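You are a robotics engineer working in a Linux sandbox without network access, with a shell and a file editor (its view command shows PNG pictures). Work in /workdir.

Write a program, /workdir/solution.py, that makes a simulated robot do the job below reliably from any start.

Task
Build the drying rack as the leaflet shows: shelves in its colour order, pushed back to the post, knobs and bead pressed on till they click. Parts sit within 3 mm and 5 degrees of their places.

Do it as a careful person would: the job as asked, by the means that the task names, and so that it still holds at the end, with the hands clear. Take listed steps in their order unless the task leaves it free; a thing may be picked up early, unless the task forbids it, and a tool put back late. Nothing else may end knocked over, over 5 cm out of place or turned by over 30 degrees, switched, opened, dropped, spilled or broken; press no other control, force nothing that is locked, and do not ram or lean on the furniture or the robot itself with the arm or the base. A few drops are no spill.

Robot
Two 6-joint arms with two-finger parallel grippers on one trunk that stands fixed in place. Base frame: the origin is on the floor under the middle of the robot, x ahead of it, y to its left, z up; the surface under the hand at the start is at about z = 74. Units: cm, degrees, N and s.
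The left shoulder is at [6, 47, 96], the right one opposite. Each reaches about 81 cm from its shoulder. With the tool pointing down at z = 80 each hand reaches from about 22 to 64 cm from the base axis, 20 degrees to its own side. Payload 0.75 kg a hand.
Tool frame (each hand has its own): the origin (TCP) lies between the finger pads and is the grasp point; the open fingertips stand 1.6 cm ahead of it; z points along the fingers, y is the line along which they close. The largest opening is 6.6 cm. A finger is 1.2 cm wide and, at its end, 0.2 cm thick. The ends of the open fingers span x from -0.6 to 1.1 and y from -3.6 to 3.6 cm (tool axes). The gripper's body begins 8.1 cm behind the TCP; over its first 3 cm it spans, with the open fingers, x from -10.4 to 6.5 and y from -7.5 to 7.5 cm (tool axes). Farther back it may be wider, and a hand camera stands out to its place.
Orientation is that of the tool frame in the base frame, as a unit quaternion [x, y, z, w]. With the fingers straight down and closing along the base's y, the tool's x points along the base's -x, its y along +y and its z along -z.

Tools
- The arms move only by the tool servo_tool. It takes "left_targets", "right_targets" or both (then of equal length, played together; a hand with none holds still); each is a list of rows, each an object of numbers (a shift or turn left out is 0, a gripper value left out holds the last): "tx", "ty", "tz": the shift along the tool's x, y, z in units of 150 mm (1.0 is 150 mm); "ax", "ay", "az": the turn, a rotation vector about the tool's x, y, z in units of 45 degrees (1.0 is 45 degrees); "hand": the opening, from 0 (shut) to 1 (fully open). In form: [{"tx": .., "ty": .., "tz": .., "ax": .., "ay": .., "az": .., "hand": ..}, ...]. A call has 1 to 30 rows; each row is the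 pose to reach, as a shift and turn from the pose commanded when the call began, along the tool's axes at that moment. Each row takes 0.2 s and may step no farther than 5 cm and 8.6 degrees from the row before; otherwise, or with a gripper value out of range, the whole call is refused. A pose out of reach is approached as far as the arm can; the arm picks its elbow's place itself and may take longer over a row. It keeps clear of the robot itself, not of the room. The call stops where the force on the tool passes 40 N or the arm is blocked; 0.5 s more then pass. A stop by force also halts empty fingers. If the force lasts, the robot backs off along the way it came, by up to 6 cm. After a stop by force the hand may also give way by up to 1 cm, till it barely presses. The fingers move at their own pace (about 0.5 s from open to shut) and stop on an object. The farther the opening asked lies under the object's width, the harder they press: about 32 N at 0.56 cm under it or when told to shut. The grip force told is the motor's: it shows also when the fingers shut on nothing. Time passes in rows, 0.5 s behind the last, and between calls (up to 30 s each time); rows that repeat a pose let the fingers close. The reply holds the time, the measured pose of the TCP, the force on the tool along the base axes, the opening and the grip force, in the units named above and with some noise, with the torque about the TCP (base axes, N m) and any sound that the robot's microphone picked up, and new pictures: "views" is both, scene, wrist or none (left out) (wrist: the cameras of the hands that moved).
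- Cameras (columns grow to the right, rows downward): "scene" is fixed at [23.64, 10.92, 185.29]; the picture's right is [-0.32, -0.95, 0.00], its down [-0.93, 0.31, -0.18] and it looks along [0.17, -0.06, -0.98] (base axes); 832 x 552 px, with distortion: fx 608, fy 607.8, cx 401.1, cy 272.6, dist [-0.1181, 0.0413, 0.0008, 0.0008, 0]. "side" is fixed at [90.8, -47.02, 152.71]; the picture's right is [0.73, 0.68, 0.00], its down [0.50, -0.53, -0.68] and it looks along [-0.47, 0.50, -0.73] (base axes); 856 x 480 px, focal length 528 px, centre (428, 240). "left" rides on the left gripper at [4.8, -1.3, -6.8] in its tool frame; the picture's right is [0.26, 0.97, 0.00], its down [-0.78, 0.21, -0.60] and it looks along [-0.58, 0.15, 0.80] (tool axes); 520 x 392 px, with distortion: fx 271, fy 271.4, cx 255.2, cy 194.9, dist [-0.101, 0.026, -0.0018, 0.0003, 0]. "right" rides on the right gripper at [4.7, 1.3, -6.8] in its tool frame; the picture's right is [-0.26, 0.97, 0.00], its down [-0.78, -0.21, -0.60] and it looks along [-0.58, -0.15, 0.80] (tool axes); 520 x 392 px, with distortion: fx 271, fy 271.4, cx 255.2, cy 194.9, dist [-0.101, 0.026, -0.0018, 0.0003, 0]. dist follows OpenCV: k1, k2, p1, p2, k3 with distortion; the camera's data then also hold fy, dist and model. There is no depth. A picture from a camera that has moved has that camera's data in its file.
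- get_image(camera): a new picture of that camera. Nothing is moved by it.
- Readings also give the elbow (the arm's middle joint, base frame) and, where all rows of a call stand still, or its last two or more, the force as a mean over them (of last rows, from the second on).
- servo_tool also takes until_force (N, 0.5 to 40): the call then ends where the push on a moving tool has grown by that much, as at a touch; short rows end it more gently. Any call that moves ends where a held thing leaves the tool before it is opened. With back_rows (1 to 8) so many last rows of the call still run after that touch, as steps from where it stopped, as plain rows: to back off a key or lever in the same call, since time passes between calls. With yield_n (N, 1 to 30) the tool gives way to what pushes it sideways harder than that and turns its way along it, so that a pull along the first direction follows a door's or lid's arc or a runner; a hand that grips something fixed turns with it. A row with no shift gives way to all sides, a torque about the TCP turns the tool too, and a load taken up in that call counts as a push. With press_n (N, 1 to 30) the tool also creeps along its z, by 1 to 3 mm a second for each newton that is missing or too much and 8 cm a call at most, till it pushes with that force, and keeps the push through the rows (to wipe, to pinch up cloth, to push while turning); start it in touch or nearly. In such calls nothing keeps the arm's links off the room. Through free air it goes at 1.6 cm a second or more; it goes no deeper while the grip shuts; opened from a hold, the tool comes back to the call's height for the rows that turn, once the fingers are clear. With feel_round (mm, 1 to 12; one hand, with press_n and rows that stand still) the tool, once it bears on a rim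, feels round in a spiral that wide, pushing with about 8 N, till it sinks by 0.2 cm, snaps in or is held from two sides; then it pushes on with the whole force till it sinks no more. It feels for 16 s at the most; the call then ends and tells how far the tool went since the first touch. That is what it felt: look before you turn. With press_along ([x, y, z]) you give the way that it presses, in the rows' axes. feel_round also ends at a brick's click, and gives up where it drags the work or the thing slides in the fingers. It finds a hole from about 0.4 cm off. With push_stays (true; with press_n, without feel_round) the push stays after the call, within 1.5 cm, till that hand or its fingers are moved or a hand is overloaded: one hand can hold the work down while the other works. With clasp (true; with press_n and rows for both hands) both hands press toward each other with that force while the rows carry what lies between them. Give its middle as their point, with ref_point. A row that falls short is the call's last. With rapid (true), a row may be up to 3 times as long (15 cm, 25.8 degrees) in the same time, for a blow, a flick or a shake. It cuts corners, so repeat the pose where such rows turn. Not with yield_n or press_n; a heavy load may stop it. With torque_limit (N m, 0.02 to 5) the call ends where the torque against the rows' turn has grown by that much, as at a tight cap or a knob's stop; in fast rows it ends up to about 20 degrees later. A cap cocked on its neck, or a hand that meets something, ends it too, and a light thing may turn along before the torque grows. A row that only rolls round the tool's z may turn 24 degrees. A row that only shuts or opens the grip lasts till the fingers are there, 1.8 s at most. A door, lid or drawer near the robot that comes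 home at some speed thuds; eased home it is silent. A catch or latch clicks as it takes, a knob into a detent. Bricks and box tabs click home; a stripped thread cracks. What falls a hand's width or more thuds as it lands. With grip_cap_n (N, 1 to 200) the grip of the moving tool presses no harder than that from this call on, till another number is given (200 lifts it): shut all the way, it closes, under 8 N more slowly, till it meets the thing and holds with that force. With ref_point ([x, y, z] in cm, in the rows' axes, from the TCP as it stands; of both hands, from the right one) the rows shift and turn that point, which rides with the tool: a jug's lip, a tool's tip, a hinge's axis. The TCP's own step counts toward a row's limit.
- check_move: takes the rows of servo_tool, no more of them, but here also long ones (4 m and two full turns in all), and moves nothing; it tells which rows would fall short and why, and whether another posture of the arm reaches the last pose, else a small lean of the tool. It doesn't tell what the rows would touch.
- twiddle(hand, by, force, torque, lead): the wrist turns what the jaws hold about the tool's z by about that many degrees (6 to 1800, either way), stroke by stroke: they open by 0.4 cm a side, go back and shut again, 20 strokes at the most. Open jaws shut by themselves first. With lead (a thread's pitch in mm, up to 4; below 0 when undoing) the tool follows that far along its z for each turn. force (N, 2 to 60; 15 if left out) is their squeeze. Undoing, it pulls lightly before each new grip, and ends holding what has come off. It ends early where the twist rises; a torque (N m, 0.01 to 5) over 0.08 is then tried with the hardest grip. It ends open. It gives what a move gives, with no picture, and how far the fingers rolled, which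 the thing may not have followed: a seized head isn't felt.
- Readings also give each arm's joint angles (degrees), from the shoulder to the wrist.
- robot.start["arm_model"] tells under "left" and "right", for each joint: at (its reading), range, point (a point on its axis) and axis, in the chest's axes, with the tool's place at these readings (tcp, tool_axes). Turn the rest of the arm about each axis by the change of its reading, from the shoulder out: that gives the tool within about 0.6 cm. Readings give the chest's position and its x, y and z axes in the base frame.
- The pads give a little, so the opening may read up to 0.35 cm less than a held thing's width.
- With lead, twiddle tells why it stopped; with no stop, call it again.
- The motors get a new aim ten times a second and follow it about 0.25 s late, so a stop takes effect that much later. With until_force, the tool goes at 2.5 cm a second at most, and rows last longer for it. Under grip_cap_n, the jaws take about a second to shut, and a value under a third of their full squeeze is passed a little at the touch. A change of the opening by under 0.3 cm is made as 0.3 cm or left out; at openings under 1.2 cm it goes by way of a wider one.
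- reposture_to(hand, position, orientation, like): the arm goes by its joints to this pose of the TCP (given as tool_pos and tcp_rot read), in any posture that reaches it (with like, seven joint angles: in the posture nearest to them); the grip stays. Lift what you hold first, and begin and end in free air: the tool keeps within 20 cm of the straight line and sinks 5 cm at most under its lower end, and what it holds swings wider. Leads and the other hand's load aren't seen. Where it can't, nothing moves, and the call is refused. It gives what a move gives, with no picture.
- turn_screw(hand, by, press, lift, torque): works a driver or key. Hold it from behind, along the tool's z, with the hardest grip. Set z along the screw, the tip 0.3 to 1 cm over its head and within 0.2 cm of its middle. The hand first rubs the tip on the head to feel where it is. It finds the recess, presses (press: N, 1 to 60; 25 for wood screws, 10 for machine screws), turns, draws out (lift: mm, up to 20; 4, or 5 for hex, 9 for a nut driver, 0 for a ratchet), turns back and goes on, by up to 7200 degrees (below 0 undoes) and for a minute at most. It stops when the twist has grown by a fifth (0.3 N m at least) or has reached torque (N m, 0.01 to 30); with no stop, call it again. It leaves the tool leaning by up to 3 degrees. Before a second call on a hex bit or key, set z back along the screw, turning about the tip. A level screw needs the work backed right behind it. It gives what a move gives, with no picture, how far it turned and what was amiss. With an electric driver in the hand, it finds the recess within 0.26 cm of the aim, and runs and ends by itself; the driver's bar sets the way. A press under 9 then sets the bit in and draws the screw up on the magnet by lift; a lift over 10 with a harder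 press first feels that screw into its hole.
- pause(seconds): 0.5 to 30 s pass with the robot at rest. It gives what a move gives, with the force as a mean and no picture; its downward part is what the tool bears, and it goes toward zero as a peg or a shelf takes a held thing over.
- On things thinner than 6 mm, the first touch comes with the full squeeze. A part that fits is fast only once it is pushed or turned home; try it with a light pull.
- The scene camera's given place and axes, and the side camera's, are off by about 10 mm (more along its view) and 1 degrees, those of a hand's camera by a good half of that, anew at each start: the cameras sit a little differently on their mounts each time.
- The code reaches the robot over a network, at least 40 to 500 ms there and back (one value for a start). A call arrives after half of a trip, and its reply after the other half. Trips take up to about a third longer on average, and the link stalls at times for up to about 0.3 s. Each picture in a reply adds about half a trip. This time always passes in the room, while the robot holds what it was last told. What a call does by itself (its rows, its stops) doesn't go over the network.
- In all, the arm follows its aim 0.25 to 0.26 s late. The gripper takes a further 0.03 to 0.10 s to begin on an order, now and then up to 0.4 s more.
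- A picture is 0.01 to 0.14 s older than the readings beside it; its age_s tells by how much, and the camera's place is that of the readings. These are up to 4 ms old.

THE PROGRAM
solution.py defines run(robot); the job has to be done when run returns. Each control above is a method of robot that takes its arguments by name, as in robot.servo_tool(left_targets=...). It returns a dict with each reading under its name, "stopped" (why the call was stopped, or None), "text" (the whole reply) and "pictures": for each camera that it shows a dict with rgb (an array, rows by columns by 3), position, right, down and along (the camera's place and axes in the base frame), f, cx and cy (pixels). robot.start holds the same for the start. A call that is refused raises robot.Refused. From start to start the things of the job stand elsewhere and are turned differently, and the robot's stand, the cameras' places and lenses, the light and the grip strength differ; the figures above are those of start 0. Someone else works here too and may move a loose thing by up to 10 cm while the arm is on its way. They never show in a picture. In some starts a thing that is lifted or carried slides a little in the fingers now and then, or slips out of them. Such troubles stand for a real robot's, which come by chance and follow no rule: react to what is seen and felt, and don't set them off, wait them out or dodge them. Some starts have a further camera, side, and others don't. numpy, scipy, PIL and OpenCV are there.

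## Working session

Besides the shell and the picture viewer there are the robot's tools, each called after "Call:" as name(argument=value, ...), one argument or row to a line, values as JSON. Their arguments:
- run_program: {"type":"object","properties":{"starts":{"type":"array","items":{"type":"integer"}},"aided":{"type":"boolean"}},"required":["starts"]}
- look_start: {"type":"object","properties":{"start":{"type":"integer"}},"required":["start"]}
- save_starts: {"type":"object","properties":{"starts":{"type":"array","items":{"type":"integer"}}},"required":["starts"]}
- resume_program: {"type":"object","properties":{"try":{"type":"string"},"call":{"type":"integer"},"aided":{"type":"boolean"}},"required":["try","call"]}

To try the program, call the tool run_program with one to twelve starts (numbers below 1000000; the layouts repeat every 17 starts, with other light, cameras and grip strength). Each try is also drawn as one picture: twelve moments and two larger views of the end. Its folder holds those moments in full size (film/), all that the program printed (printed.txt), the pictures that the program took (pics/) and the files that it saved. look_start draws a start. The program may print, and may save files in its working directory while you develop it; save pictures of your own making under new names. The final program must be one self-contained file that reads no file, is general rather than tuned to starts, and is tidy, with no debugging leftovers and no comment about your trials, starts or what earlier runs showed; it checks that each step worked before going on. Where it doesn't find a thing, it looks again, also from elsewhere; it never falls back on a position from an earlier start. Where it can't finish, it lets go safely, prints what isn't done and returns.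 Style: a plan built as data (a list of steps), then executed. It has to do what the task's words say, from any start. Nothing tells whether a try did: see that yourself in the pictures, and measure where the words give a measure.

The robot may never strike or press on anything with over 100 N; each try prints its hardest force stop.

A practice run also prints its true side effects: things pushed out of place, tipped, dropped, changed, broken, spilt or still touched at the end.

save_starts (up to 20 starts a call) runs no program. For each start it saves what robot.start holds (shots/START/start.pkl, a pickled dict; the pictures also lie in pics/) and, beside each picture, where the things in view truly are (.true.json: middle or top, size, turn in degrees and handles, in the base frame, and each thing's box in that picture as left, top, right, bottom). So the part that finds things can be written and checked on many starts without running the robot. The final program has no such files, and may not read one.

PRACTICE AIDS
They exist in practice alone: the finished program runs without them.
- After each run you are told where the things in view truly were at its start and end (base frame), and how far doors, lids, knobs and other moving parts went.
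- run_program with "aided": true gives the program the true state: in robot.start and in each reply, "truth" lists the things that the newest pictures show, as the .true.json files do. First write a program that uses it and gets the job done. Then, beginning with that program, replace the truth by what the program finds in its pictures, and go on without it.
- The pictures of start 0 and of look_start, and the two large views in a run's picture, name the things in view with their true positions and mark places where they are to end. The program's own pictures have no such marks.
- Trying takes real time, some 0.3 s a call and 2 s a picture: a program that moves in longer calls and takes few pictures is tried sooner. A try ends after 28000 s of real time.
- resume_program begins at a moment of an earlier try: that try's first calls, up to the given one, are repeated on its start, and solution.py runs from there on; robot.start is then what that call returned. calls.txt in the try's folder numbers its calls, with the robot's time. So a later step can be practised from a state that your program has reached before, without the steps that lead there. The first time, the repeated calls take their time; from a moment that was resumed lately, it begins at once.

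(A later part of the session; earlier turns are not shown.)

View /workdir/v/m.jpg

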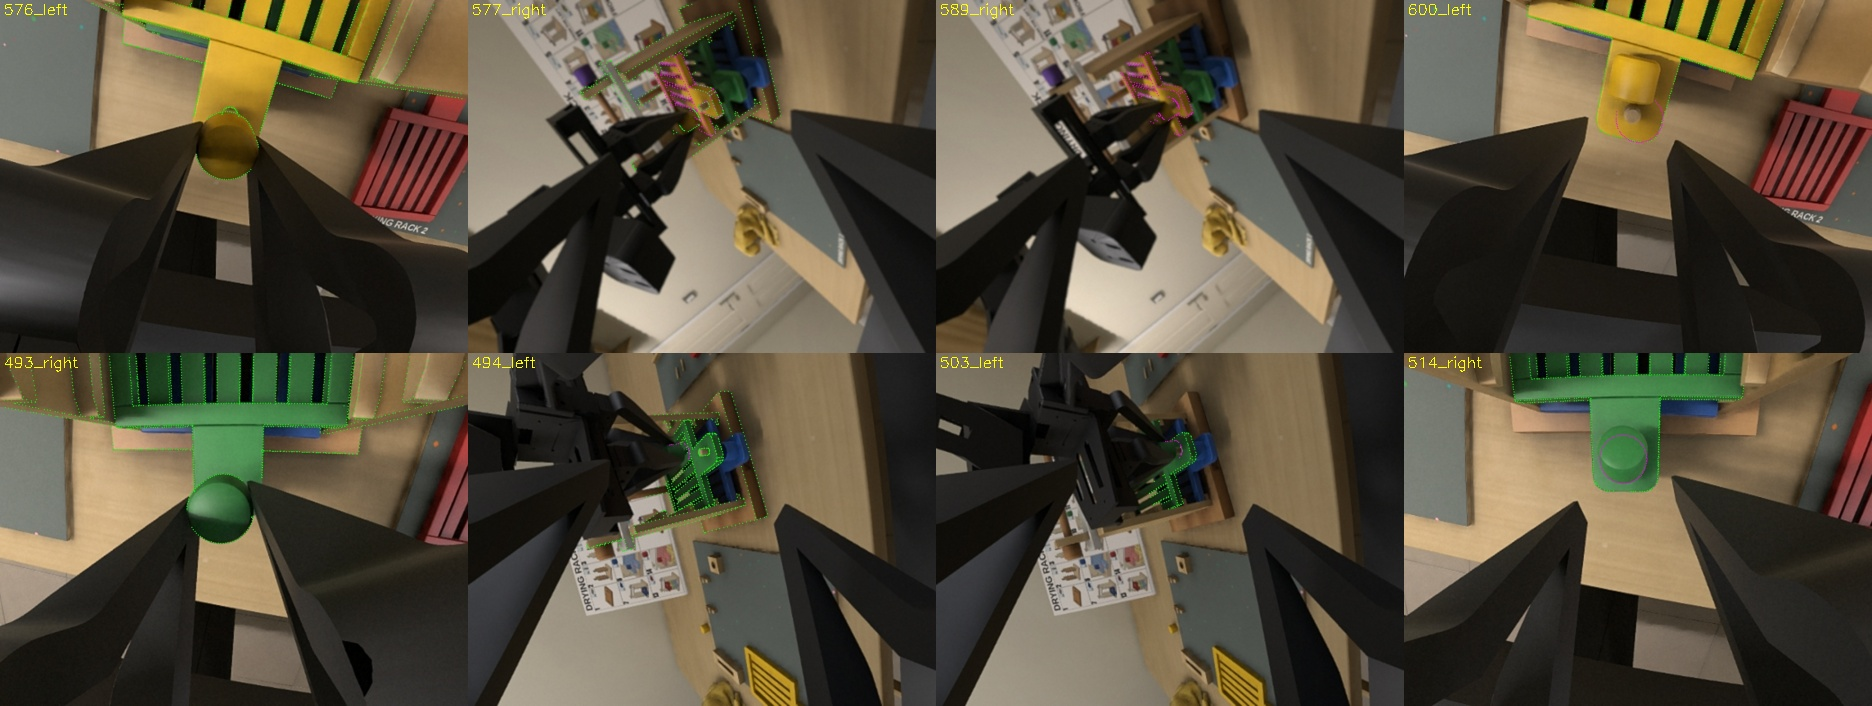

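```bash
cd /workdir; wc -l src/*.py; cat src/m_rack.py
```

```text
     9 src/_head.py
   180 src/a_geom.py
   231 src/b_shape.py
    57 src/c_hand.py
   241 src/d_view.py
   178 src/e_parts.py
   161 src/f_belief.py
   125 src/g_space.py
   226 src/h_arms.py
   140 src/i_eyes.py
   167 src/j_find.py
   456 src/k_hands.py
   244 src/l_seek.py
   841 src/m_rack.py
   116 src/n_job.py
  3372 total
# ---------------------------------------------------------- building the rack

SWAY = 0.6
SAG = 0.08
SHY = 0.09
STROKE = 1.1 * np.array([1, 1, 0.75, 0.55, 0.35, 0.16, 0])
PECK_RADII = (0.1, 0.17, 0.27, 0.12, 0.38)
WIGGLE = np.r_[np.linspace(0.08, 0.26, 14), 0.13, 0]
BASE_FRONT = (0, -BASE[1], -0.9)
PANELS = ("left panel", "right panel")
PANEL_FRONT = (0, -6.3, 0)
RAIL_FRONT = (0, -4.85, 0)
PIVOTED = spread((0.03, 0.005, 0.03), (0.1, 2, 0.1))
LOOSE = {"yoke": spread((0.7, 0.05, 0.5), (0.7, 1.5, 0.7)), "rod": spread((1.2, 0.1, 0.2), (0.7, 3, 0.7)),
         "shelf": spread((0.08, 1.0, 0.12), (1.5, 0.7, 0.7)) + hinged(RAIL_FRONT, (6, 0, 0))}
NUDGED = {"base": spread((0.03, 0.03, 0.005), (0.03, 0.03, 0.15)), "yoke": spread((0.2, 0.02, 0.02), 0.1),
          "rod": spread((0.1, 0.04, 0.03), 0.2),
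          "shelf": spread((0.03, 0.1, 0.02), (0.3, 0.1, 0.3)) + hinged(RAIL_FRONT, (0.7, 0, 0))}


@dataclass
class Gate:
    """An opening that a part's nose has to find, so far short of the seat, and where it is checked on its way on.

    The opening is made of the edges within reach of a point of the parent.
    A firm rim bears pressing; another may give way so far at a touch.
    """
    short: float
    stops: tuple
    middle: tuple
    reach: tuple
    firm: bool = False
    give: float = 0.0


@dataclass
class Seat:
    """Where a part belongs: its pose on its parent, and the way along which its nose goes in.

    The other hand's camera looks at the sights, along the sight way. If the part ends short,
    it is pushed at its tail. What slides is held up, with its nose down.
    """
    parent: str
    pose: np.ndarray
    way: np.ndarray
    nose: tuple
    tail: tuple
    gates: list
    sights: list
    sight_way: tuple
    standoff: float = 3.0
    slides: bool = False

    def before(self, short):
        """The part's pose on its parent so far short of the seat."""
        T = moved(self.pose, -self.way * short)
        if self.slides and short > 0:
            nose = shift(*self.nose)
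            T = moved(T, EZ * min(0.55, short * 0.5)) @ nose @ turn(EX, -min(6.0, short) * DEG) @ inv(nose)
        return T

    def shorts(self):
        first = self.gates[0].short
        return [0, first / 3, first / 1.5, first, first + self.standoff]


def panel_seat(side):
    x = side * SLOT_X
    return Seat("base", shift(x, SLOT_Y, 0), -EZ, (0, 0, -TENON), (0, 0, EAR_TOP),
                [Gate(TENON, (TENON - 0.5, -0.1), (x, SLOT_Y, 0), (0.8, 3.4, 0.1), True)],
                [(x, -3.8, 0), (x, 2.2, 0), (x, -6.3, 3), (x, 4.7, 3), (x, -6.3, 9), (0, -7.6, 0)], (side * 0.7, 0.7, -0.6))


def shelf_seat(level):
    z = RAILS[level]
    return Seat("base", shift(0, POST_Y - POST[0] - SHELF_HALF, z), EY, (0, SHELF_HALF, 0), (0, TONGUE_END, 0.2),
                [Gate(11.4, (10.2, 7.5, 4, 1, 0.04), (0, -6.3, z + 1), (7, 1.5, 3))],
                [(x, y, z + 1.6) for y in (-6.6, -10) for x in (-5, 5)], (0, 0.6, -0.8), 1.6, True)


def knob_seat(colour):
    peg = PEG_TOP - SHELF_HIGH
    return Seat(colour + " shelf", shift(0, PEG_Y, SHELF_HIGH + KNOB[1]), -EZ, (0, 0, -KNOB[1]), (0, -0.25, KNOB[1]),
                [Gate(peg, (peg - 0.45, 0.2), (0, PEG_Y, 1), (2, 2, 2), give=0.35)],
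                [(0, PEG_Y, PEG_TOP + 0.1), (-1.7, PEG_Y, 1), (1.7, PEG_Y, 1), (-4, -SHELF_HALF, 1), (4, -SHELF_HALF, 1)],
                (0, 0.5, -0.4), 2.2)


ROD_HIGH = EAR_HOLE - PANEL_TOP - PLATE
EARS = np.array([(x, y, EAR_TOP) for y in (-1.7, 1.7) for x in (-SLOT_X, SLOT_X)])
SEATS = {
    "left panel": panel_seat(-1),
    "right panel": panel_seat(1),
    "post": Seat("base", shift(0, POST_Y, -POST_DEPTH), -EZ, (0, 0, 0), (0, 0, POST[1]),
                 [Gate(POST_DEPTH, (POST_DEPTH - 0.45, 0.1), (0, POST_Y, 0), (1, 1, 0.1), True)],
                 [(0, POST_Y, 0), (0, POST_Y, 3), (0, POST_Y, 7)], (0, 0.7, -0.7)),
    "yoke": Seat("base", shift(0, SLOT_Y, PANEL_TOP + PLATE), -EZ, (0, 0, -PLATE), (0, 0, PLATE),
                 [Gate(EAR_TOP - PANEL_TOP, (4.3, 3.2, 0), (0, SLOT_Y, EAR_TOP), (8, 2, 3.5))],
                 [*EARS + [0, SLOT_Y, -1.5], *[(x, -3.4, EAR_TOP + 1.2) for x in (-8, 0, 8)]], (0.3, 1, -0.35)),
    "rod": Seat("yoke", frame((-SLOT_X - PLATE, 0, ROD_HIGH), EX, EZ), EX, (0, 0, ROD_LENGTH), (0, 0, -ROD_HEAD),
                [Gate(ROD_LENGTH, (14.1, 13.0, 8.5, 4.2), (-SLOT_X, 0, ROD_HIGH), (1, 2, 2)),
                 Gate(ROD_LENGTH - 2 * SLOT_X, (1.9, 0.7), (SLOT_X, 0, ROD_HIGH), (1, 2, 2))],
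                [*[(x, -0.5, ROD_HIGH) for x in (-8.6, -10, -13, 0, 4)], *EARS - EZ * PANEL_TOP, (-8, -2.6, 0), (8, -2.6, 0)],
                (0.3, 0.9, -0.3), 2.5),
    "bead": Seat("rod", shift(z=ROD_LENGTH - ROD_TIP + BEAD[1]), -EZ, (0, 0, -BEAD[1]), (0, 0, BEAD[1]),
                 [Gate(ROD_TIP, (ROD_TIP - 0.7,), (0, 0, ROD_LENGTH), (0.6, 0.6, 1.6))],
                 [(0, 0, ROD_LENGTH + z) for z in (0.3, 1.5, -3)], (0.1, 0.9, -0.3), 2.5),
}
BETWEEN_HANDS = Boxes.of((-5, 5, -12, 12, EAR_TOP + 2, 45))


class Builder(Seeker):
    """The steps of the leaflet."""

    def __init__(self, robot):
        super().__init__(robot)
        self.seats, self.colours, self.clicked, self.heavy = dict(SEATS), (), set(), set()
        self.sites, self.engaged, self.misses = None, None, {name: [] for name in KINDS}

    def take_order(self):
        """Give each shelf the seat that the leaflet shows it in."""
        self.colours = self.read_leaflet()
        for level, colour in enumerate(self.colours):
            self.seats[colour + " shelf"], self.seats[colour + " knob"] = shelf_seat(level), knob_seat(colour)

    # The base

    def base_boxes(self, places):
        return KINDS["base"].boxes.at([self.base_at(p) for p in places])

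    def base_room(self, places, without=()):
        """How clear the base is of everything else on the table at each (x, y, yaw)."""
        others = [self.boxes(n) for n in self.things() if n not in ("base", *without) and not self.belief.holder(n)]
        return self.base_boxes(places).room(Boxes.join(others))

    def in_the_way(self, *places):
        """The shelves and knobs that lie where the base is to go."""
        boxes = self.base_boxes(places)
        return [name for name in self.things() if name in COLOURED and boxes.room(self.boxes(name)).min() < 0.7]

    @staticmethod
    def base_at(place):
        return flat(place[0], place[1], TABLE + BASE[2], place[2])

    def in_rack(self, name, short=0.0):
        """The pose that a part is to have on the base."""
        return np.eye(4) if name == "base" else self.in_rack(self.seats[name].parent) @ self.seats[name].before(short)

    def effort(self, place, names, limit):
        """How hard it is to fit some parts to a base at this place, reckoned up to a limit."""
        total, base, order, away = 0.0, self.base_at(place), list(self.seats), self.in_the_way(place)
        for name in names:
            if total >= limit:
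                break
            done = ["base"] + order[:order.index(name)]
            rack = [KINDS[other].boxes.at(base @ self.in_rack(other)) for other in done]
            path = [base @ self.in_rack(name, d) for d in self.seats[name].shorts()[::2]]
            putting = taking = self.options(name, path, more=rack, without=done + away)
            if putting and name not in away:
                taking = self.options(name, lifted(self.belief.pose(name)), more=rack, without=done + away)
            ways = [taking[key][0] + putting[key][0] for key in taking if key in putting]
            if taking and name not in SOCKETS:
                ways.append(AWKWARD + sum(min(cost for cost, _ in found.values()) for found in (taking, putting)))
            total += min(ways, default=AWKWARD * (4 if putting else 8)) * (2 if name == "post" else 1)
        return total

    def push_effort(self, place):
        """How hard it is to push the base back from a place."""
        base = self.base_at(place)
        tools = moved(pokes(base[:3, 1], OPEN)[0], apply(base, BASE_FRONT))
        lines = np.stack([moved(tools, -3.0 * base[:3, 1]), tools], 1)
        uprights = [KINDS[name].boxes.at(base @ self.in_rack(name)) for name in SOCKETS]
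        spaces = [self.space(hand, OPEN, without=["base", *SOCKETS, *COLOURED], more=uprights, alone=True) for hand in SIDE]
        return 0.5 + 0.3 * min(self.rate(space, lines).min() for space in spaces)

    def best_sites(self, heavy):
        """Where the base best stands, with its front toward the robot: while it takes its uprights, and from then on.

        Of the things that may lie in its way, those in heavy cannot be moved.
        """
        light = set(COLOURED) - heavy
        places = np.array([(x, y, FACING + a * DEG) for x in np.arange(42, 55, 1.5) for y in np.arange(-18, 18.1, 1.5)
                           for a in range(-24, 25, 8)])
        places = places[self.base_room(places, light) > 1.0]
        if not len(places):
            raise Trouble("there is no room for the base")
        x, y, yaw = places.T
        costs = ((x - 44) / 5) ** 2 + ((y - 1) / 8) ** 2 + ((yaw - FACING) / (20 * DEG)) ** 2
        least, best = np.inf, None
        for cost, last in sorted(zip(costs, places), key=lambda item: item[0])[:150]:
            cost += self.effort(last, ["yoke", "rod"] + [colour + " shelf" for colour in self.colours], least - cost)
            for nearer in (0, 4, 7, 10):
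                first = last - nearer * heading(last[2] + np.pi / 2)
                if cost < least and self.base_room([first], light)[0] > 1.0:
                    total = cost + 2.5 * len(self.in_the_way(*self.lane(first, last)))
                    total += self.push_effort(first) + 3 * max(1.8 - self.base_room([last], light)[0], 0) if nearer else 0
                    total += self.effort(first, list(SOCKETS)[::-1], least - total)
                    if total < least:
                        least, best = total, (first, last)
        trace("note", "site cost %.1f nearer %.0f %s" % (least, norm(best[0] - best[1]), self.in_the_way(*self.lane(*best))))
        return best

    @staticmethod
    def lane(first, last):
        """Places of the base that cover its way from one site to the other, and the fingers that push it."""
        return [first, last] + ([first + 3 * unit(first - last)] if norm(first - last) else [])

    def clear_sites(self):
        """Choose where the base is to stand, and move what lies there."""
        for hold in list(self.holds.values()):
            self.put_aside(hold)
        self.sites = self.best_sites(self.heavy)
        self.reserved = self.base_boxes(self.lane(*self.sites)).columns(1.0)
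        for name in self.in_the_way(*self.lane(*self.sites)):
            self.heavy.add(name)
            self.locate(name)
            self.move_away(name)

    def base_path(self, site):
        """Poses along which the base can slide and turn to the site."""
        T = self.belief.pose("base")
        start = np.r_[T[:2, 3], site[2] + wrap(yaw_of(T) - site[2])]
        middle = np.mean([self.belief.pose(hand + " board")[1, 3] for hand in SIDE])
        nodes = [start, site] + [np.array([x, middle + dy, yaw]) for x in np.arange(39, 55, 3.0)
                                 for dy in (-1.5, 0, 1.5) for yaw in (start[2], site[2])]
        least = min(0.7, self.base_room([start])[0] - 0.1)

        def length(a, b):
            return norm((a - b) * [1, 1, 9]) + 0.5 + max(0, a[0] + b[0] - 88) * abs(a[2] - b[2])

        def between(a, b):
            count = int(norm((a - b) * [1, 1, 14]) / 1.2) + 1
            return [a + (b - a) * (k + 1) / count for k in range(count)]

        for need in (max(least, 0.7), least, least - 0.5):
            path = shortest_path([[length(a, b) for a in nodes] for b in nodes],
                                 lambda i, j: self.base_room(between(nodes[i], nodes[j])).min() >= need)
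            if path:
                return [self.base_at(p) for i, j in zip(path, path[1:]) for p in between(nodes[i], nodes[j])]
        raise Trouble("there is no room to turn the base")

    def square_base(self, within=0.9):
        """Slide the base, by one of its slots, to its first site."""
        if self.sites is None or self.base_room(self.sites).min() < 0:
            self.clear_sites()
        site = self.sites[0]
        trace("note", "site %s" % site)
        for _ in range(7):
            now = self.belief.pose("base")
            cm, angle = gap(now, self.base_at(site))
            if cm < within and angle < 4.4 * DEG * within:
                return
            path, best, within = self.base_path(site), None, 0.9
            for hand in self.free_hands(now[:3, 3]):
                space = self.space(hand, 3.0, without=["base"], alone=True)
                for grip in KINDS["base"].grips:
                    tools = np.array([now] + path) @ grip.tool
                    postures, good = line_postures(hand, np.stack([backed(tools, HOVER), tools], 1).reshape(-1, 4, 4))
                    good = np.logical_and.accumulate(good & (space.room(postures) > 0))
                    count = good.sum() // 2 - 1
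                    if count > 0:
                        worth = 10 * count / len(path) - grip.cost - 0.3 * strain(postures[good]).max()
                        if best is None or worth > best[0]:
                            best = worth, count, Hold("base", hand, grip, np.eye(4), np.eye(4))
            if best is None:
                raise Trouble("no hand can move the base")
            _, count, hold = best
            trace("note", "drag %s %d/%d cost %.2f" % (hold.hand, count, len(path), hold.grip.cost))
            self.drag(hold, path[:count])
        raise Trouble("the base did not come to its site")

    def drag(self, hold, path):
        """Slide the base along a path. It may twist in the fingers, which are set square to it again to let go."""
        hand = hold.hand
        self.make_way(hand, [T @ hold.grip.tool for T in path[::4] + path[-1:]])
        self.take(hold)
        poses = [moved(T @ inv(self.belief.local["base"]), EZ * 0.1) for T in path]
        self.arms.run(hand, self.arms.readings(hand, poses), free=False)
        self.arms.line(hand, poses[-1], free=False)
        self.belief.loosen("base", self.eyes.in_fingers("base", spread(0.3, 6)))
        self.belief.attach("base", None)
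        self.belief.assume(None, "base", path[-1], FLAT)
        self.eyes.look(hand, "base")
        self.arms.line(hand, self.belief.pose("base") @ hold.grip.tool, 0.4, free=False)
        self.let_go(hold)
        self.belief.loosen("base", spread((0.3, 0.3, 0.1), (1, 1, 3)))
        self.belief.assume(None, "base", path[-1], FLAT)
< truncated lines 305-561 >
...)]) + (0, SAG * self.is_level(hold.name)):
                trace("note", "peck %s %.1f %s mouth %s" % (hold.name, gate.short, aside, self.belief.local["mouth"][:3, 3]))
                self.aim(hold, gate, aside, cameras)
                if self.sway(hold.name) > 0.7:
                    raise Missing("base", "has been pushed away")
                inside = (all(self.advance(hold, gate, short, aside, cameras) for short in gate.stops)
                          or self.short(hold) < min(gate.stops[-1] + 1.0, gate.short - 0.6))
                if inside and (not is_small(hold.name) or norm(self.beside(hold)) < 0.35):
                    break
                if gate.firm:
                    self.feel_rim(hold, gate, cameras[-1])
                    self.swing_back(hold, cameras)
                    if self.space(hold.hand, hold.grip.width, alone=True).room([self.arms.posture(hold.hand)])[0] < -0.2:
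                        raise Trouble("the %s has turned in the fingers" % hold.name)
            else:
                misses.append(self.belief.pose(cameras[-1] + " camera")[:3, 3])
                raise Trouble("the %s does not go in" % hold.name)
        if self.sway(hold.name) > 0.2:
            self.along(hold, self.short(hold) + np.linspace(0, min(self.sway(hold.name) + 0.2, 1.0), 6)[1:])
            self.sight(hold, cameras)

    def leave(self, hold, cameras, pressed=False):
        """Let go of a part in its seat, and see how it sits. Under a pressed part the seat has given way, and comes back."""
        name, seat, belief, self.engaged = hold.name, self.seats[hold.name], self.belief, None
        belief.local[name] = belief.pose(seat.parent, hold.hand) @ seat.before(0.15) if pressed else belief.local[name] @ inv(hold.put)
        self.eyes.slack[name] = LOOSE.get(name.split()[-1], spread(0.05 + 0.7 * np.abs(seat.way), 1.5))
        self.let_go(hold, seat.parent)
        belief.loosen(name, spread(0.15, 0.5))
        belief.assume(seat.parent, name, seat.pose, self.eyes.slack[name] + spread(5 * np.abs(seat.way), 0))
        self.inspect(name, cameras)

    def inspect(self, name, cameras, enough=all):
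        """See how a part sits in its seat. Of a small one it is the click that tells."""
        seat = self.seats[name]
        marks = self.marks(name)
        self.belief.loosen(name, spread(0.03 + 0.3 * np.abs(seat.way), 0.5))
        seen = [name in self.eyes.look(camera, *marks, name) for camera in cameras]
        trace("seat", name, offset(seat.pose, self.belief.local[name]))
        if not enough(seen) and not is_small(name):
            raise Missing(name)

    def guesses(self, camera, view, name):
        """A part that was left in its seat may also be anywhere along its way in."""
        found = super().guesses(camera, view, name)
        if self.placed(name) and not is_small(name):
            way, droop = self.way(name), np.cross(EZ, self.way(name)) * 6 * DEG
            for short in np.arange(0, self.seats[name].gates[0].short, 1.0):
                found += [(0.5, nudge(self.seated(name), np.r_[-way * short, droop * k]))
                          for k in ((-1, 0, 1) if self.is_level(name) else (0,))]
        return found

    def find(self, name):
        """Look for a thing. A part that is still on its way in stays with its parent, as does a small one that lies nowhere else."""
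        if not self.placed(name):
            return super().find(name)
        seat = self.seats[name]
        try:
            super().find(name)
        except Trouble:
            if not is_small(name):
                raise
            self.belief.put(name, seat.before(0.3), spread(0.2, 3), seat.parent)
        d = offset(self.seated(name), self.belief.pose(name))
        beside = norm(d[:3] if is_small(name) else np.cross(self.way(name), d[:3]))
        if (beside < 2 or seat.slides and norm(d[:2]) < 4) and norm(d[3:]) < 15 * DEG:
            self.belief.attach(name, seat.parent)
            if not self.stuck(name):
                self.belief.loosen(name, spread(beside, 0))
                self.belief.assume(seat.parent, name, seat.pose, spread(0.1 + 50 * np.abs(seat.way), 1.5))

    def lack(self, name):
        """How far a part that has been let go is short of its seat."""
        seat = self.seats[name]
        return float(seat.way @ (seat.pose - self.belief.local[name])[:3, 3])

    def push_home(self, name, within=0.25):
        """Push a part on with the fingertips until it is no more than a little short of its seat."""
        seat = self.seats[name]
        for extra in (0, 0.2, 0.5, 0.9):
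            if self.lack(name) < within:
                return
            for hold in list(self.holds.values()):
                self.put_aside(hold)
            depth = self.lack(name) - SHY * seat.slides
            hand, _ = self.touch(name, seat.tail, self.way(name), depth=depth + extra)
            self.draw_back(hand, self.way(name))
            self.belief.local[name] = moved(self.belief.local[name], seat.way * depth)
            self.inspect(name, [hand])
        if self.lack(name) > 0.28:
            raise Trouble("the %s does not go home" % name)

    def placed(self, name):
        return name in self.seats and self.belief.parent.get(name) == self.seats[name].parent

    def stuck(self, name):
        """Whether a part that has been let go is too far out to be pushed home."""
        gates = self.seats[name].gates
        return self.lack(name) > (gates[0].short - 0.4 if len(gates) == 1 else gates[-1].short - 1.2)

    def fit(self, name):
        """Take a part and put it into its seat."""
        if not any(map(self.placed, self.seats)):
            self.square_base(2.5)
        if not self.placed(name) or self.stuck(name):
            hold = self.fetch(name)
            cameras = self.bring(hold)
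            self.insert(hold, cameras)
            self.leave(hold, cameras)
        self.push_home(name)
        if not self.is_level(name):
            self.join(name)

    def join(self, name):
        """A part that cannot shift in its seat is seen as one with its parent from now on."""
        seat = self.seats[name]
        self.eyes.joined.setdefault(seat.parent, {})[name] = seat.pose
        self.belief.loosen(name, spread(0.1, 0.5))
        self.belief.assume(seat.parent, name, seat.pose, spread(0.02, 0.1))

    # Parts that click on

    def press(self, name, points, most, course=None):
        """Press a part on harder and harder until there is a click.

        Of the points that ride with the tools, the first presses and goes along the course; a second one holds against it.
        """
        arms, way, first = self.arms, self.way(name), next(iter(points))
        course = way if course is None else course
        goals = {hand: arms.tool(hand) for hand in points}
        trims = {hand: np.zeros(6) for hand in points}
        aims = {hand: self.belief.joints[hand] for hand in points}
        start, clicks, sunk = goals[first], arms.clicks, 0.0
        for newtons in np.arange(2, most + 1, 2):
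            paths = {}
            goals[first] = moved(start, course * sunk / (course @ way))
            for hand, point in points.items():
                trims[hand] += 0.6 * offset(arms.tool(hand), goals[hand])
                aim = arms.readings(hand, [nudge(goals[hand], trims[hand])], point)[0]
                aim = aim + arms.strained(hand, aim, point, way * newtons * (1 if hand == first else -1))
                paths[hand], aims[hand] = list(np.linspace(aims[hand], aim, 4)[1:]), aim
            reply = arms.play(paths, free=False)
            sunk = -way @ arms.miss(first, start, points[first])
            trace("press", self, sunk, newtons, goals)
            if arms.clicks > clicks or sunk > (2.6 if len(points) == 1 else 1.4) or any(
                    norm(reply[hand + "_contact_force"]) > 35 for hand in points):
                break
        arms.play({hand: list(np.linspace(aims[hand], self.belief.joints[hand], 7)[1:]) for hand in points}, free=False)

    def clicks_home(self, name, action):
        """Do something to a part that is not yet fast, and note whether it has clicked."""
        clicks = self.arms.clicks
        try:
            if name not in self.clicked:
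                action()
        finally:
            if self.arms.clicks > clicks:
                self.clicked.add(name)

    def fit_bead(self):
        """Press the bead onto the rod, whose head the left hand holds against it."""
        apart, way = [BETWEEN_HANDS.at(self.belief.pose("base"))], self.way("bead")

        def back_rod():
            depth = self.lack("rod") - 0.05
            points = dict([self.touch("rod", self.seats["rod"].tail, -way, ["left"], apart, depth)])
            self.belief.local["rod"] = moved(self.belief.local["rod"], self.seats["rod"].way * max(depth, 0))
            return points

        def put_on():
            hold = self.fetch("bead", ["right"], apart)
            self.aim(hold, self.seats["bead"].gates[0], (0, 0), self.bring(hold))
            backing = back_rod()
            self.insert(hold, ["right"])
            self.press("bead", {"right": self.nose(hold), **backing}, 4)
            self.leave(hold, ["right"])
            self.draw_back("left", -way)

        def press_end():
            backing = back_rod()
            _, tip = self.touch("bead", self.seats["bead"].tail, way, ["right"], apart)
            self.press("bead", {"right": tip, **backing}, 30)
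            self.draw_back("right", way)
            self.draw_back("left", -way)

        self.fit("rod")
        self.eyes.slack["rod"] = spread((0.25, 0.1, 0.2), (0.7, 3, 0.7))
        for action in (press_end,) if self.placed("bead") else (put_on, press_end):
            self.clicks_home("bead", action)
            self.inspect("rod", ["left"])
        if "bead" not in self.clicked:
            raise Missing("bead", "has not clicked")
        self.join("bead")
        self.push_home("rod", 0.15)
        self.join("yoke")

    def fit_shelf(self, level):
        self.fit(self.colours[level] + " shelf")

    def fit_knob(self, level):
        """Press a knob onto its shelf, which tips forward under it and is pushed back to the post afterwards."""
        name, shelf = self.colours[level] + " knob", self.colours[level] + " shelf"

        def put_on():
            hold = self.fetch(name)
            cameras = self.bring(hold)
            self.insert(hold, cameras)
            self.press(name, {hold.hand: self.nose(hold)}, 14)
            self.leave(hold, cameras, True)
            self.inspect(shelf, cameras)

        def press_top():
            way = self.way(name)
            hand, tip = self.touch(name, self.seats[name].tail, way)
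            self.press(name, {hand: tip}, 30, way - 0.45 * self.way(shelf))
            self.draw_back(hand, way)
            self.inspect(shelf, [hand])

        self.fit(shelf)
        if not self.placed(name):
            self.clicks_home(name, put_on)
        self.clicks_home(name, press_top)
        self.push_home(shelf)
        if name not in self.clicked:
            raise Missing(name, "has not clicked")
        self.join(name)

    # The finished rack

    def pull_back(self, name):
        """Draw a shelf that has gone too far and tips the post back to its seat; False if the fingers cannot get at it."""
        options, arms, way = self.options(name, [self.belief.pose(name)]), self.arms, self.way(name)
        if not options:
            return False
        hand, number = min(options, key=lambda key: options[key][0])
        hold = Hold(name, hand, KINDS[name].grips[number], np.eye(4), np.eye(4))
        try:
            self.pinch(hold)
        except Missing:
            return False
        back = self.lack(name) - SHY
        arms.creep(hand, moved(arms.tool(hand), way * back), FINGERTIP, 0.1, SHY)
        self.belief.local[name] = moved(self.belief.local[name], self.seats[name].way * back)
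        arms.line(hand, arms.tool(hand), free=False)
        self.withdraw(hold)
        arms.grip(hand, OPEN)
        return True

    def set_right(self, name, within, more):
        """Push or draw a part to its seat; True if it was there. The lower a shelf is, the more it tips the post by going too far."""
        seat, lack = self.seats[name], self.lack(name)
        if seat.slides and -lack > within * min((seat.pose[2, 3] + POST_DEPTH) / 10, 1) + more and self.pull_back(name):
            return False
        self.push_home(name, within + more)
        return abs(lack) < within + more

    def face_rack(self):
        """Bring a camera to either side of the rack. Tell which look on, and how far the rack's top leans forward."""
        belief, base, cameras = self.belief, self.belief.pose("base"), []
        belief.loosen("base", spread((0.3, 0.3, 0.01), (0.03, 0.03, 1)))
        for detail, names, cm in (("foot", ["base"], 0.002), ("top", [*PANELS, "yoke"], 0.03)):
            self.eyes.mind(detail, "base", {name: self.in_rack(name) for name in names}, (0, 0, 0), np.inf, cm)
        belief.loosen("top", hinged(PANEL_FRONT, (1.2, 0.8, 0.3)))
        for hand, side in SIDE.items():
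            sights = [(-side * x, y, z) for x, y, z in ((1.7, -11, 2), (1.7, -11, 12), (7.5, -1, 18), (5, -6, 6))]
            if self.watch(hand, apply(base, sights), 22, base[:3, :3] @ (side, 0.7, -0.5)) and self.eyes.look(hand, "foot", "top"):
                cameras.append(hand)
        if not cameras:
            raise Missing("base")
        trace("note", "lean %.2f" % -apply(belief.local["top"], EZ * EAR_HOLE)[1])
        return cameras, -apply(belief.local["top"], EZ * EAR_HOLE)[1]

    def straighten(self):
        """Press the rack's top down again, by the yoke, where a knob's pressing has levered it up."""
        seat, way = self.seats["yoke"], self.way("yoke")
        self.belief.put("yoke", self.belief.local["top"] @ seat.pose, spread(0.1, 1), "base")
        try:
            hand, tip = self.touch("yoke", (0, -1.7, PLATE), way)
            self.press("yoke", {hand: tip}, 10)
            self.draw_back(hand, way)
        finally:
            self.belief.put("yoke", seat.pose, spread(0.05, 0.2), "base")

    def check(self, level):
        """Look the rack over, and set right what has shifted. Shelves that were found right before are given more leeway."""
        *older, newest = [colour + " shelf" for colour in self.colours[:level + 1]]
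        names = *older, newest, "rod"
        for name in (*older, newest):
            self.fit(name)
        for within in (0.17, 0.19, 0.21, 0.22, 0.23):
            cameras, lean = self.face_rack()
            if lean > 0.24:
                self.straighten()
                continue
            for name in names:
                self.inspect(name, cameras, any)
            if all([self.set_right(name, within, 0.04 * (name in older)) for name in names]):
                return
        raise Trouble("parts do not stay in their places")
```

```bash
cd /workdir; cat src/i_eyes.py
```

```text
# ------------------------------------------------------------------- seeing

SURE, FAINT = 0.5, 0.38
SHIFTED = spread((0.7, 0.7, 0.15), (2, 2, 7))


class Eyes:
    """Fits the things' shapes to pictures and tells the belief."""

    def __init__(self, robot, belief, arms):
        self.robot, self.belief, self.arms = robot, belief, arms
        self.to_tool, self.details, self.joined, self.gains = {}, {}, {}, {}
        self.slack = {"base": spread((0.7, 0.7, 0.01), (0.05, 0.05, 7)),
                      **{board: spread((0.5, 0.5, 0.03), (0.1, 0.1, 2)) for board in BOARDS}}
        for camera, picture in robot.start["pictures"].items():
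            if camera in SIDE:
                self.to_tool[camera] = inv(camera_pose(picture)) @ tool_of(robot.start, camera)
                mount = find_mount(camera, [(View(picture), arms.opening[camera])])[0]
                belief.put(camera + " camera", mount, spread((0.03, 0.03, 0.06), 0.25), camera)
            else:
                T = camera_pose(picture)
                axes = twice(T[:3, :3])
                belief.put(camera + " camera", T, axes @ spread((1.0, 1.0, 1.8), 1.0) @ axes.T)

    def picture(self, camera):
        reply = self.robot.get_image(camera=camera)
        picture = reply["pictures"][camera]
        self.arms.listen(reply)
        if camera in SIDE:
            self.arms.read_tool(camera, camera_pose(picture) @ self.to_tool[camera], self.belief.joints[camera])
        return View(picture, self.gains.get(camera, 1.0))

    def balance(self, camera, view, board):
        """Learn a camera's colour cast from a grey board."""
        P = apply(self.belief.pose(board, camera + " camera"), [(x, y, BOARD) for x in range(-13, 14) for y in range(-14, 15)])
        rgb = sample(view.image, view.project(P)[None])[0][view.shows(P)]
        casts = tint(rgb) - TINTS["board"]
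        casts = casts[(np.linalg.norm(casts, axis=1) < 0.3) & (rgb[:, 1] > 50)]
        if len(casts) > 60:
            self.gains[camera] = view.gains * np.exp(-1.15 * np.insert(np.median(casts, 0), 1, 0))

    def screens(self, camera, members):
        """What may stand between a camera and some things."""
        belief, found = self.belief, []
        back = inv(belief.pose(camera + " camera"))
        for hand in SIDE:
            if hand == camera:
                found += finger_screens(belief.local[hand + " camera"], self.arms.opening[hand])
            else:
                found.append((arm_boxes(hand, self.arms.posture(hand), self.arms.opening[hand]), back, 0.1))
        return found + [(kind.shape, back @ belief.pose(other), -0.04) for other, kind in KINDS.items()
                        if other in belief.local and other not in (*members, *BOARDS)]

    def members(self, name):
        """The thing and the parts that are fast on it, with their poses on it."""
        return {name: np.eye(4), **self.joined.get(name, {})}

    def model(self, camera, name):
        """The edges of a thing with all that is joined to it, or of a detail, and what may hide them from a camera."""
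        members, *within = self.details.get(name) or [self.members(name)]
        return Group([(KINDS[other].shape, T) for other, T in members.items()], *within), self.screens(camera, members)

    def mind(self, detail, name, members, middle, reach, cm):
        """Make a frame of the edges within reach of a point of a thing; they may lie so many cm off their place."""
        self.details[detail] = members, middle, reach
        self.belief.put(detail, np.eye(4), spread(cm, 0.001), name)

    def in_fingers(self, name, cov):
        """The covariance of a held thing's pose that comes of its moving about the fingertips."""
        arm = lever(self.belief.local[name][:3, 3] - FINGERTIP)
        return arm @ cov @ arm.T

    def slip(self, name):
        """How far a thing may have slid in the fingers, and still be in them."""
        return self.in_fingers(name, spread((0.25, 0.05, 0.3) if is_small(name) else (0.9, 0.05, 1.1), (1.5, 8, 1.5)))

    def verdicts(self, camera, *names):
        """Take a picture, and tell for each thing what is seen of it."""
        view = self.picture(camera)
        return {name: self.see(camera, view, name) for name in names}

    def look(self, camera, *names):
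        """Take a picture, and tell which of the things it shows where they are thought to be, or near there."""
        return {name for name, seen in self.verdicts(camera, *names).items() if seen}

    def see(self, camera, view, name):
        """True if the thing is found, False if it is missing, None if too little of it can be seen."""
        belief, eye = self.belief, camera + " camera"
        prior, doubt = belief.pose(name, eye), belief.doubt(name, eye)
        axes = twice(belief.pose(belief.parent[name], eye)[:3, :3])
        held = belief.parent[name] in SIDE
        slack = self.slip(name) if held else self.slack.get(name, SHIFTED)
        (shape, screens), within = self.model(camera, name), name in self.details
        cov = doubt + spread(0.06, 0.2 if within else 0.5)
        match = fit_shape(view, shape, prior, cov, screens)
        if match is None:
            return None
        across = belief.holder(name) not in (None, camera)
        bold = not within and len(match.points) > 35 and not (across and is_small(name))
        if bold and match.support < SURE + (0 if across else 0.25 if held else 0.12):
            wide = doubt + axes @ slack @ axes.T
            other = fit_shape(view, shape, prior, wide, screens)
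            if other is not None and other.support > match.support + (0.2 if across else 0.08) and len(other.points) > 30:
                match, cov = other, wide
        noise, back = self.noise(view, match), twice(match.pose[:3, :3].T)
        seen = belief.likeness(name, eye, back @ noise @ back.T)
        damp = np.linalg.inv(np.eye(6) + match.information @ noise * 0.16)
        information, doubt = damp @ match.information, belief.doubt(seen, eye)
        pull = damp @ ((match.information + np.linalg.inv(cov)) @ offset(prior, match.pose)
                       - match.information @ offset(prior, belief.pose(seen, eye)))
        surprise = pull @ np.linalg.lstsq(information + information @ doubt @ information, pull, rcond=1e-9)[0]
        trace("see", camera, name, view, match, prior, surprise)
        doubtful = across or surprise > 100 > len(match.points)
        if match.support < (FAINT if surprise < 25 else SURE + 0.15 * doubtful if bold else np.inf):
            return None if surprise < 8 and match.support > 0.75 * FAINT else False
        if name == "bead" and not held and overlap(view, name, match.pose) < 0.25:
            return False
        if surprise > 25:
            belief.loosen(name, slack)
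        belief.learn(eye, seen, information, pull)
        if name in BOARDS:
            self.balance(camera, view, name)
        return True

    @staticmethod
    def noise(view, match):
        """How far off a match may be because a picture shows edges a little beside the shape's."""
        middle = match.points.mean(0)
        far, sight = norm(middle), unit(middle)
        aside = match.points - np.outer(match.points @ sight, sight)
        _, sizes, ways = np.linalg.svd(aside / np.sqrt(len(aside)), full_matrices=False)
        size = match.points.std(0).sum() * 0.8
        wide, thin = (0.012 + 0.25 * far / view.focal[0]) / np.clip([size, 1.8 * sizes[1]], 0.2, size)
        axes = lever(match.pose[:3, 3] - middle) @ twice(frame((0, 0, 0), sight, ways[0])[:3, :3])
        across = 0.008 + 0.0006 * far
        return axes @ spread((across, across, far * (thin + 0.001)), 0.08 + 0.6 * np.array([thin, thin, wide]) / DEG) @ axes.T


def trace(*what):
    pass
```

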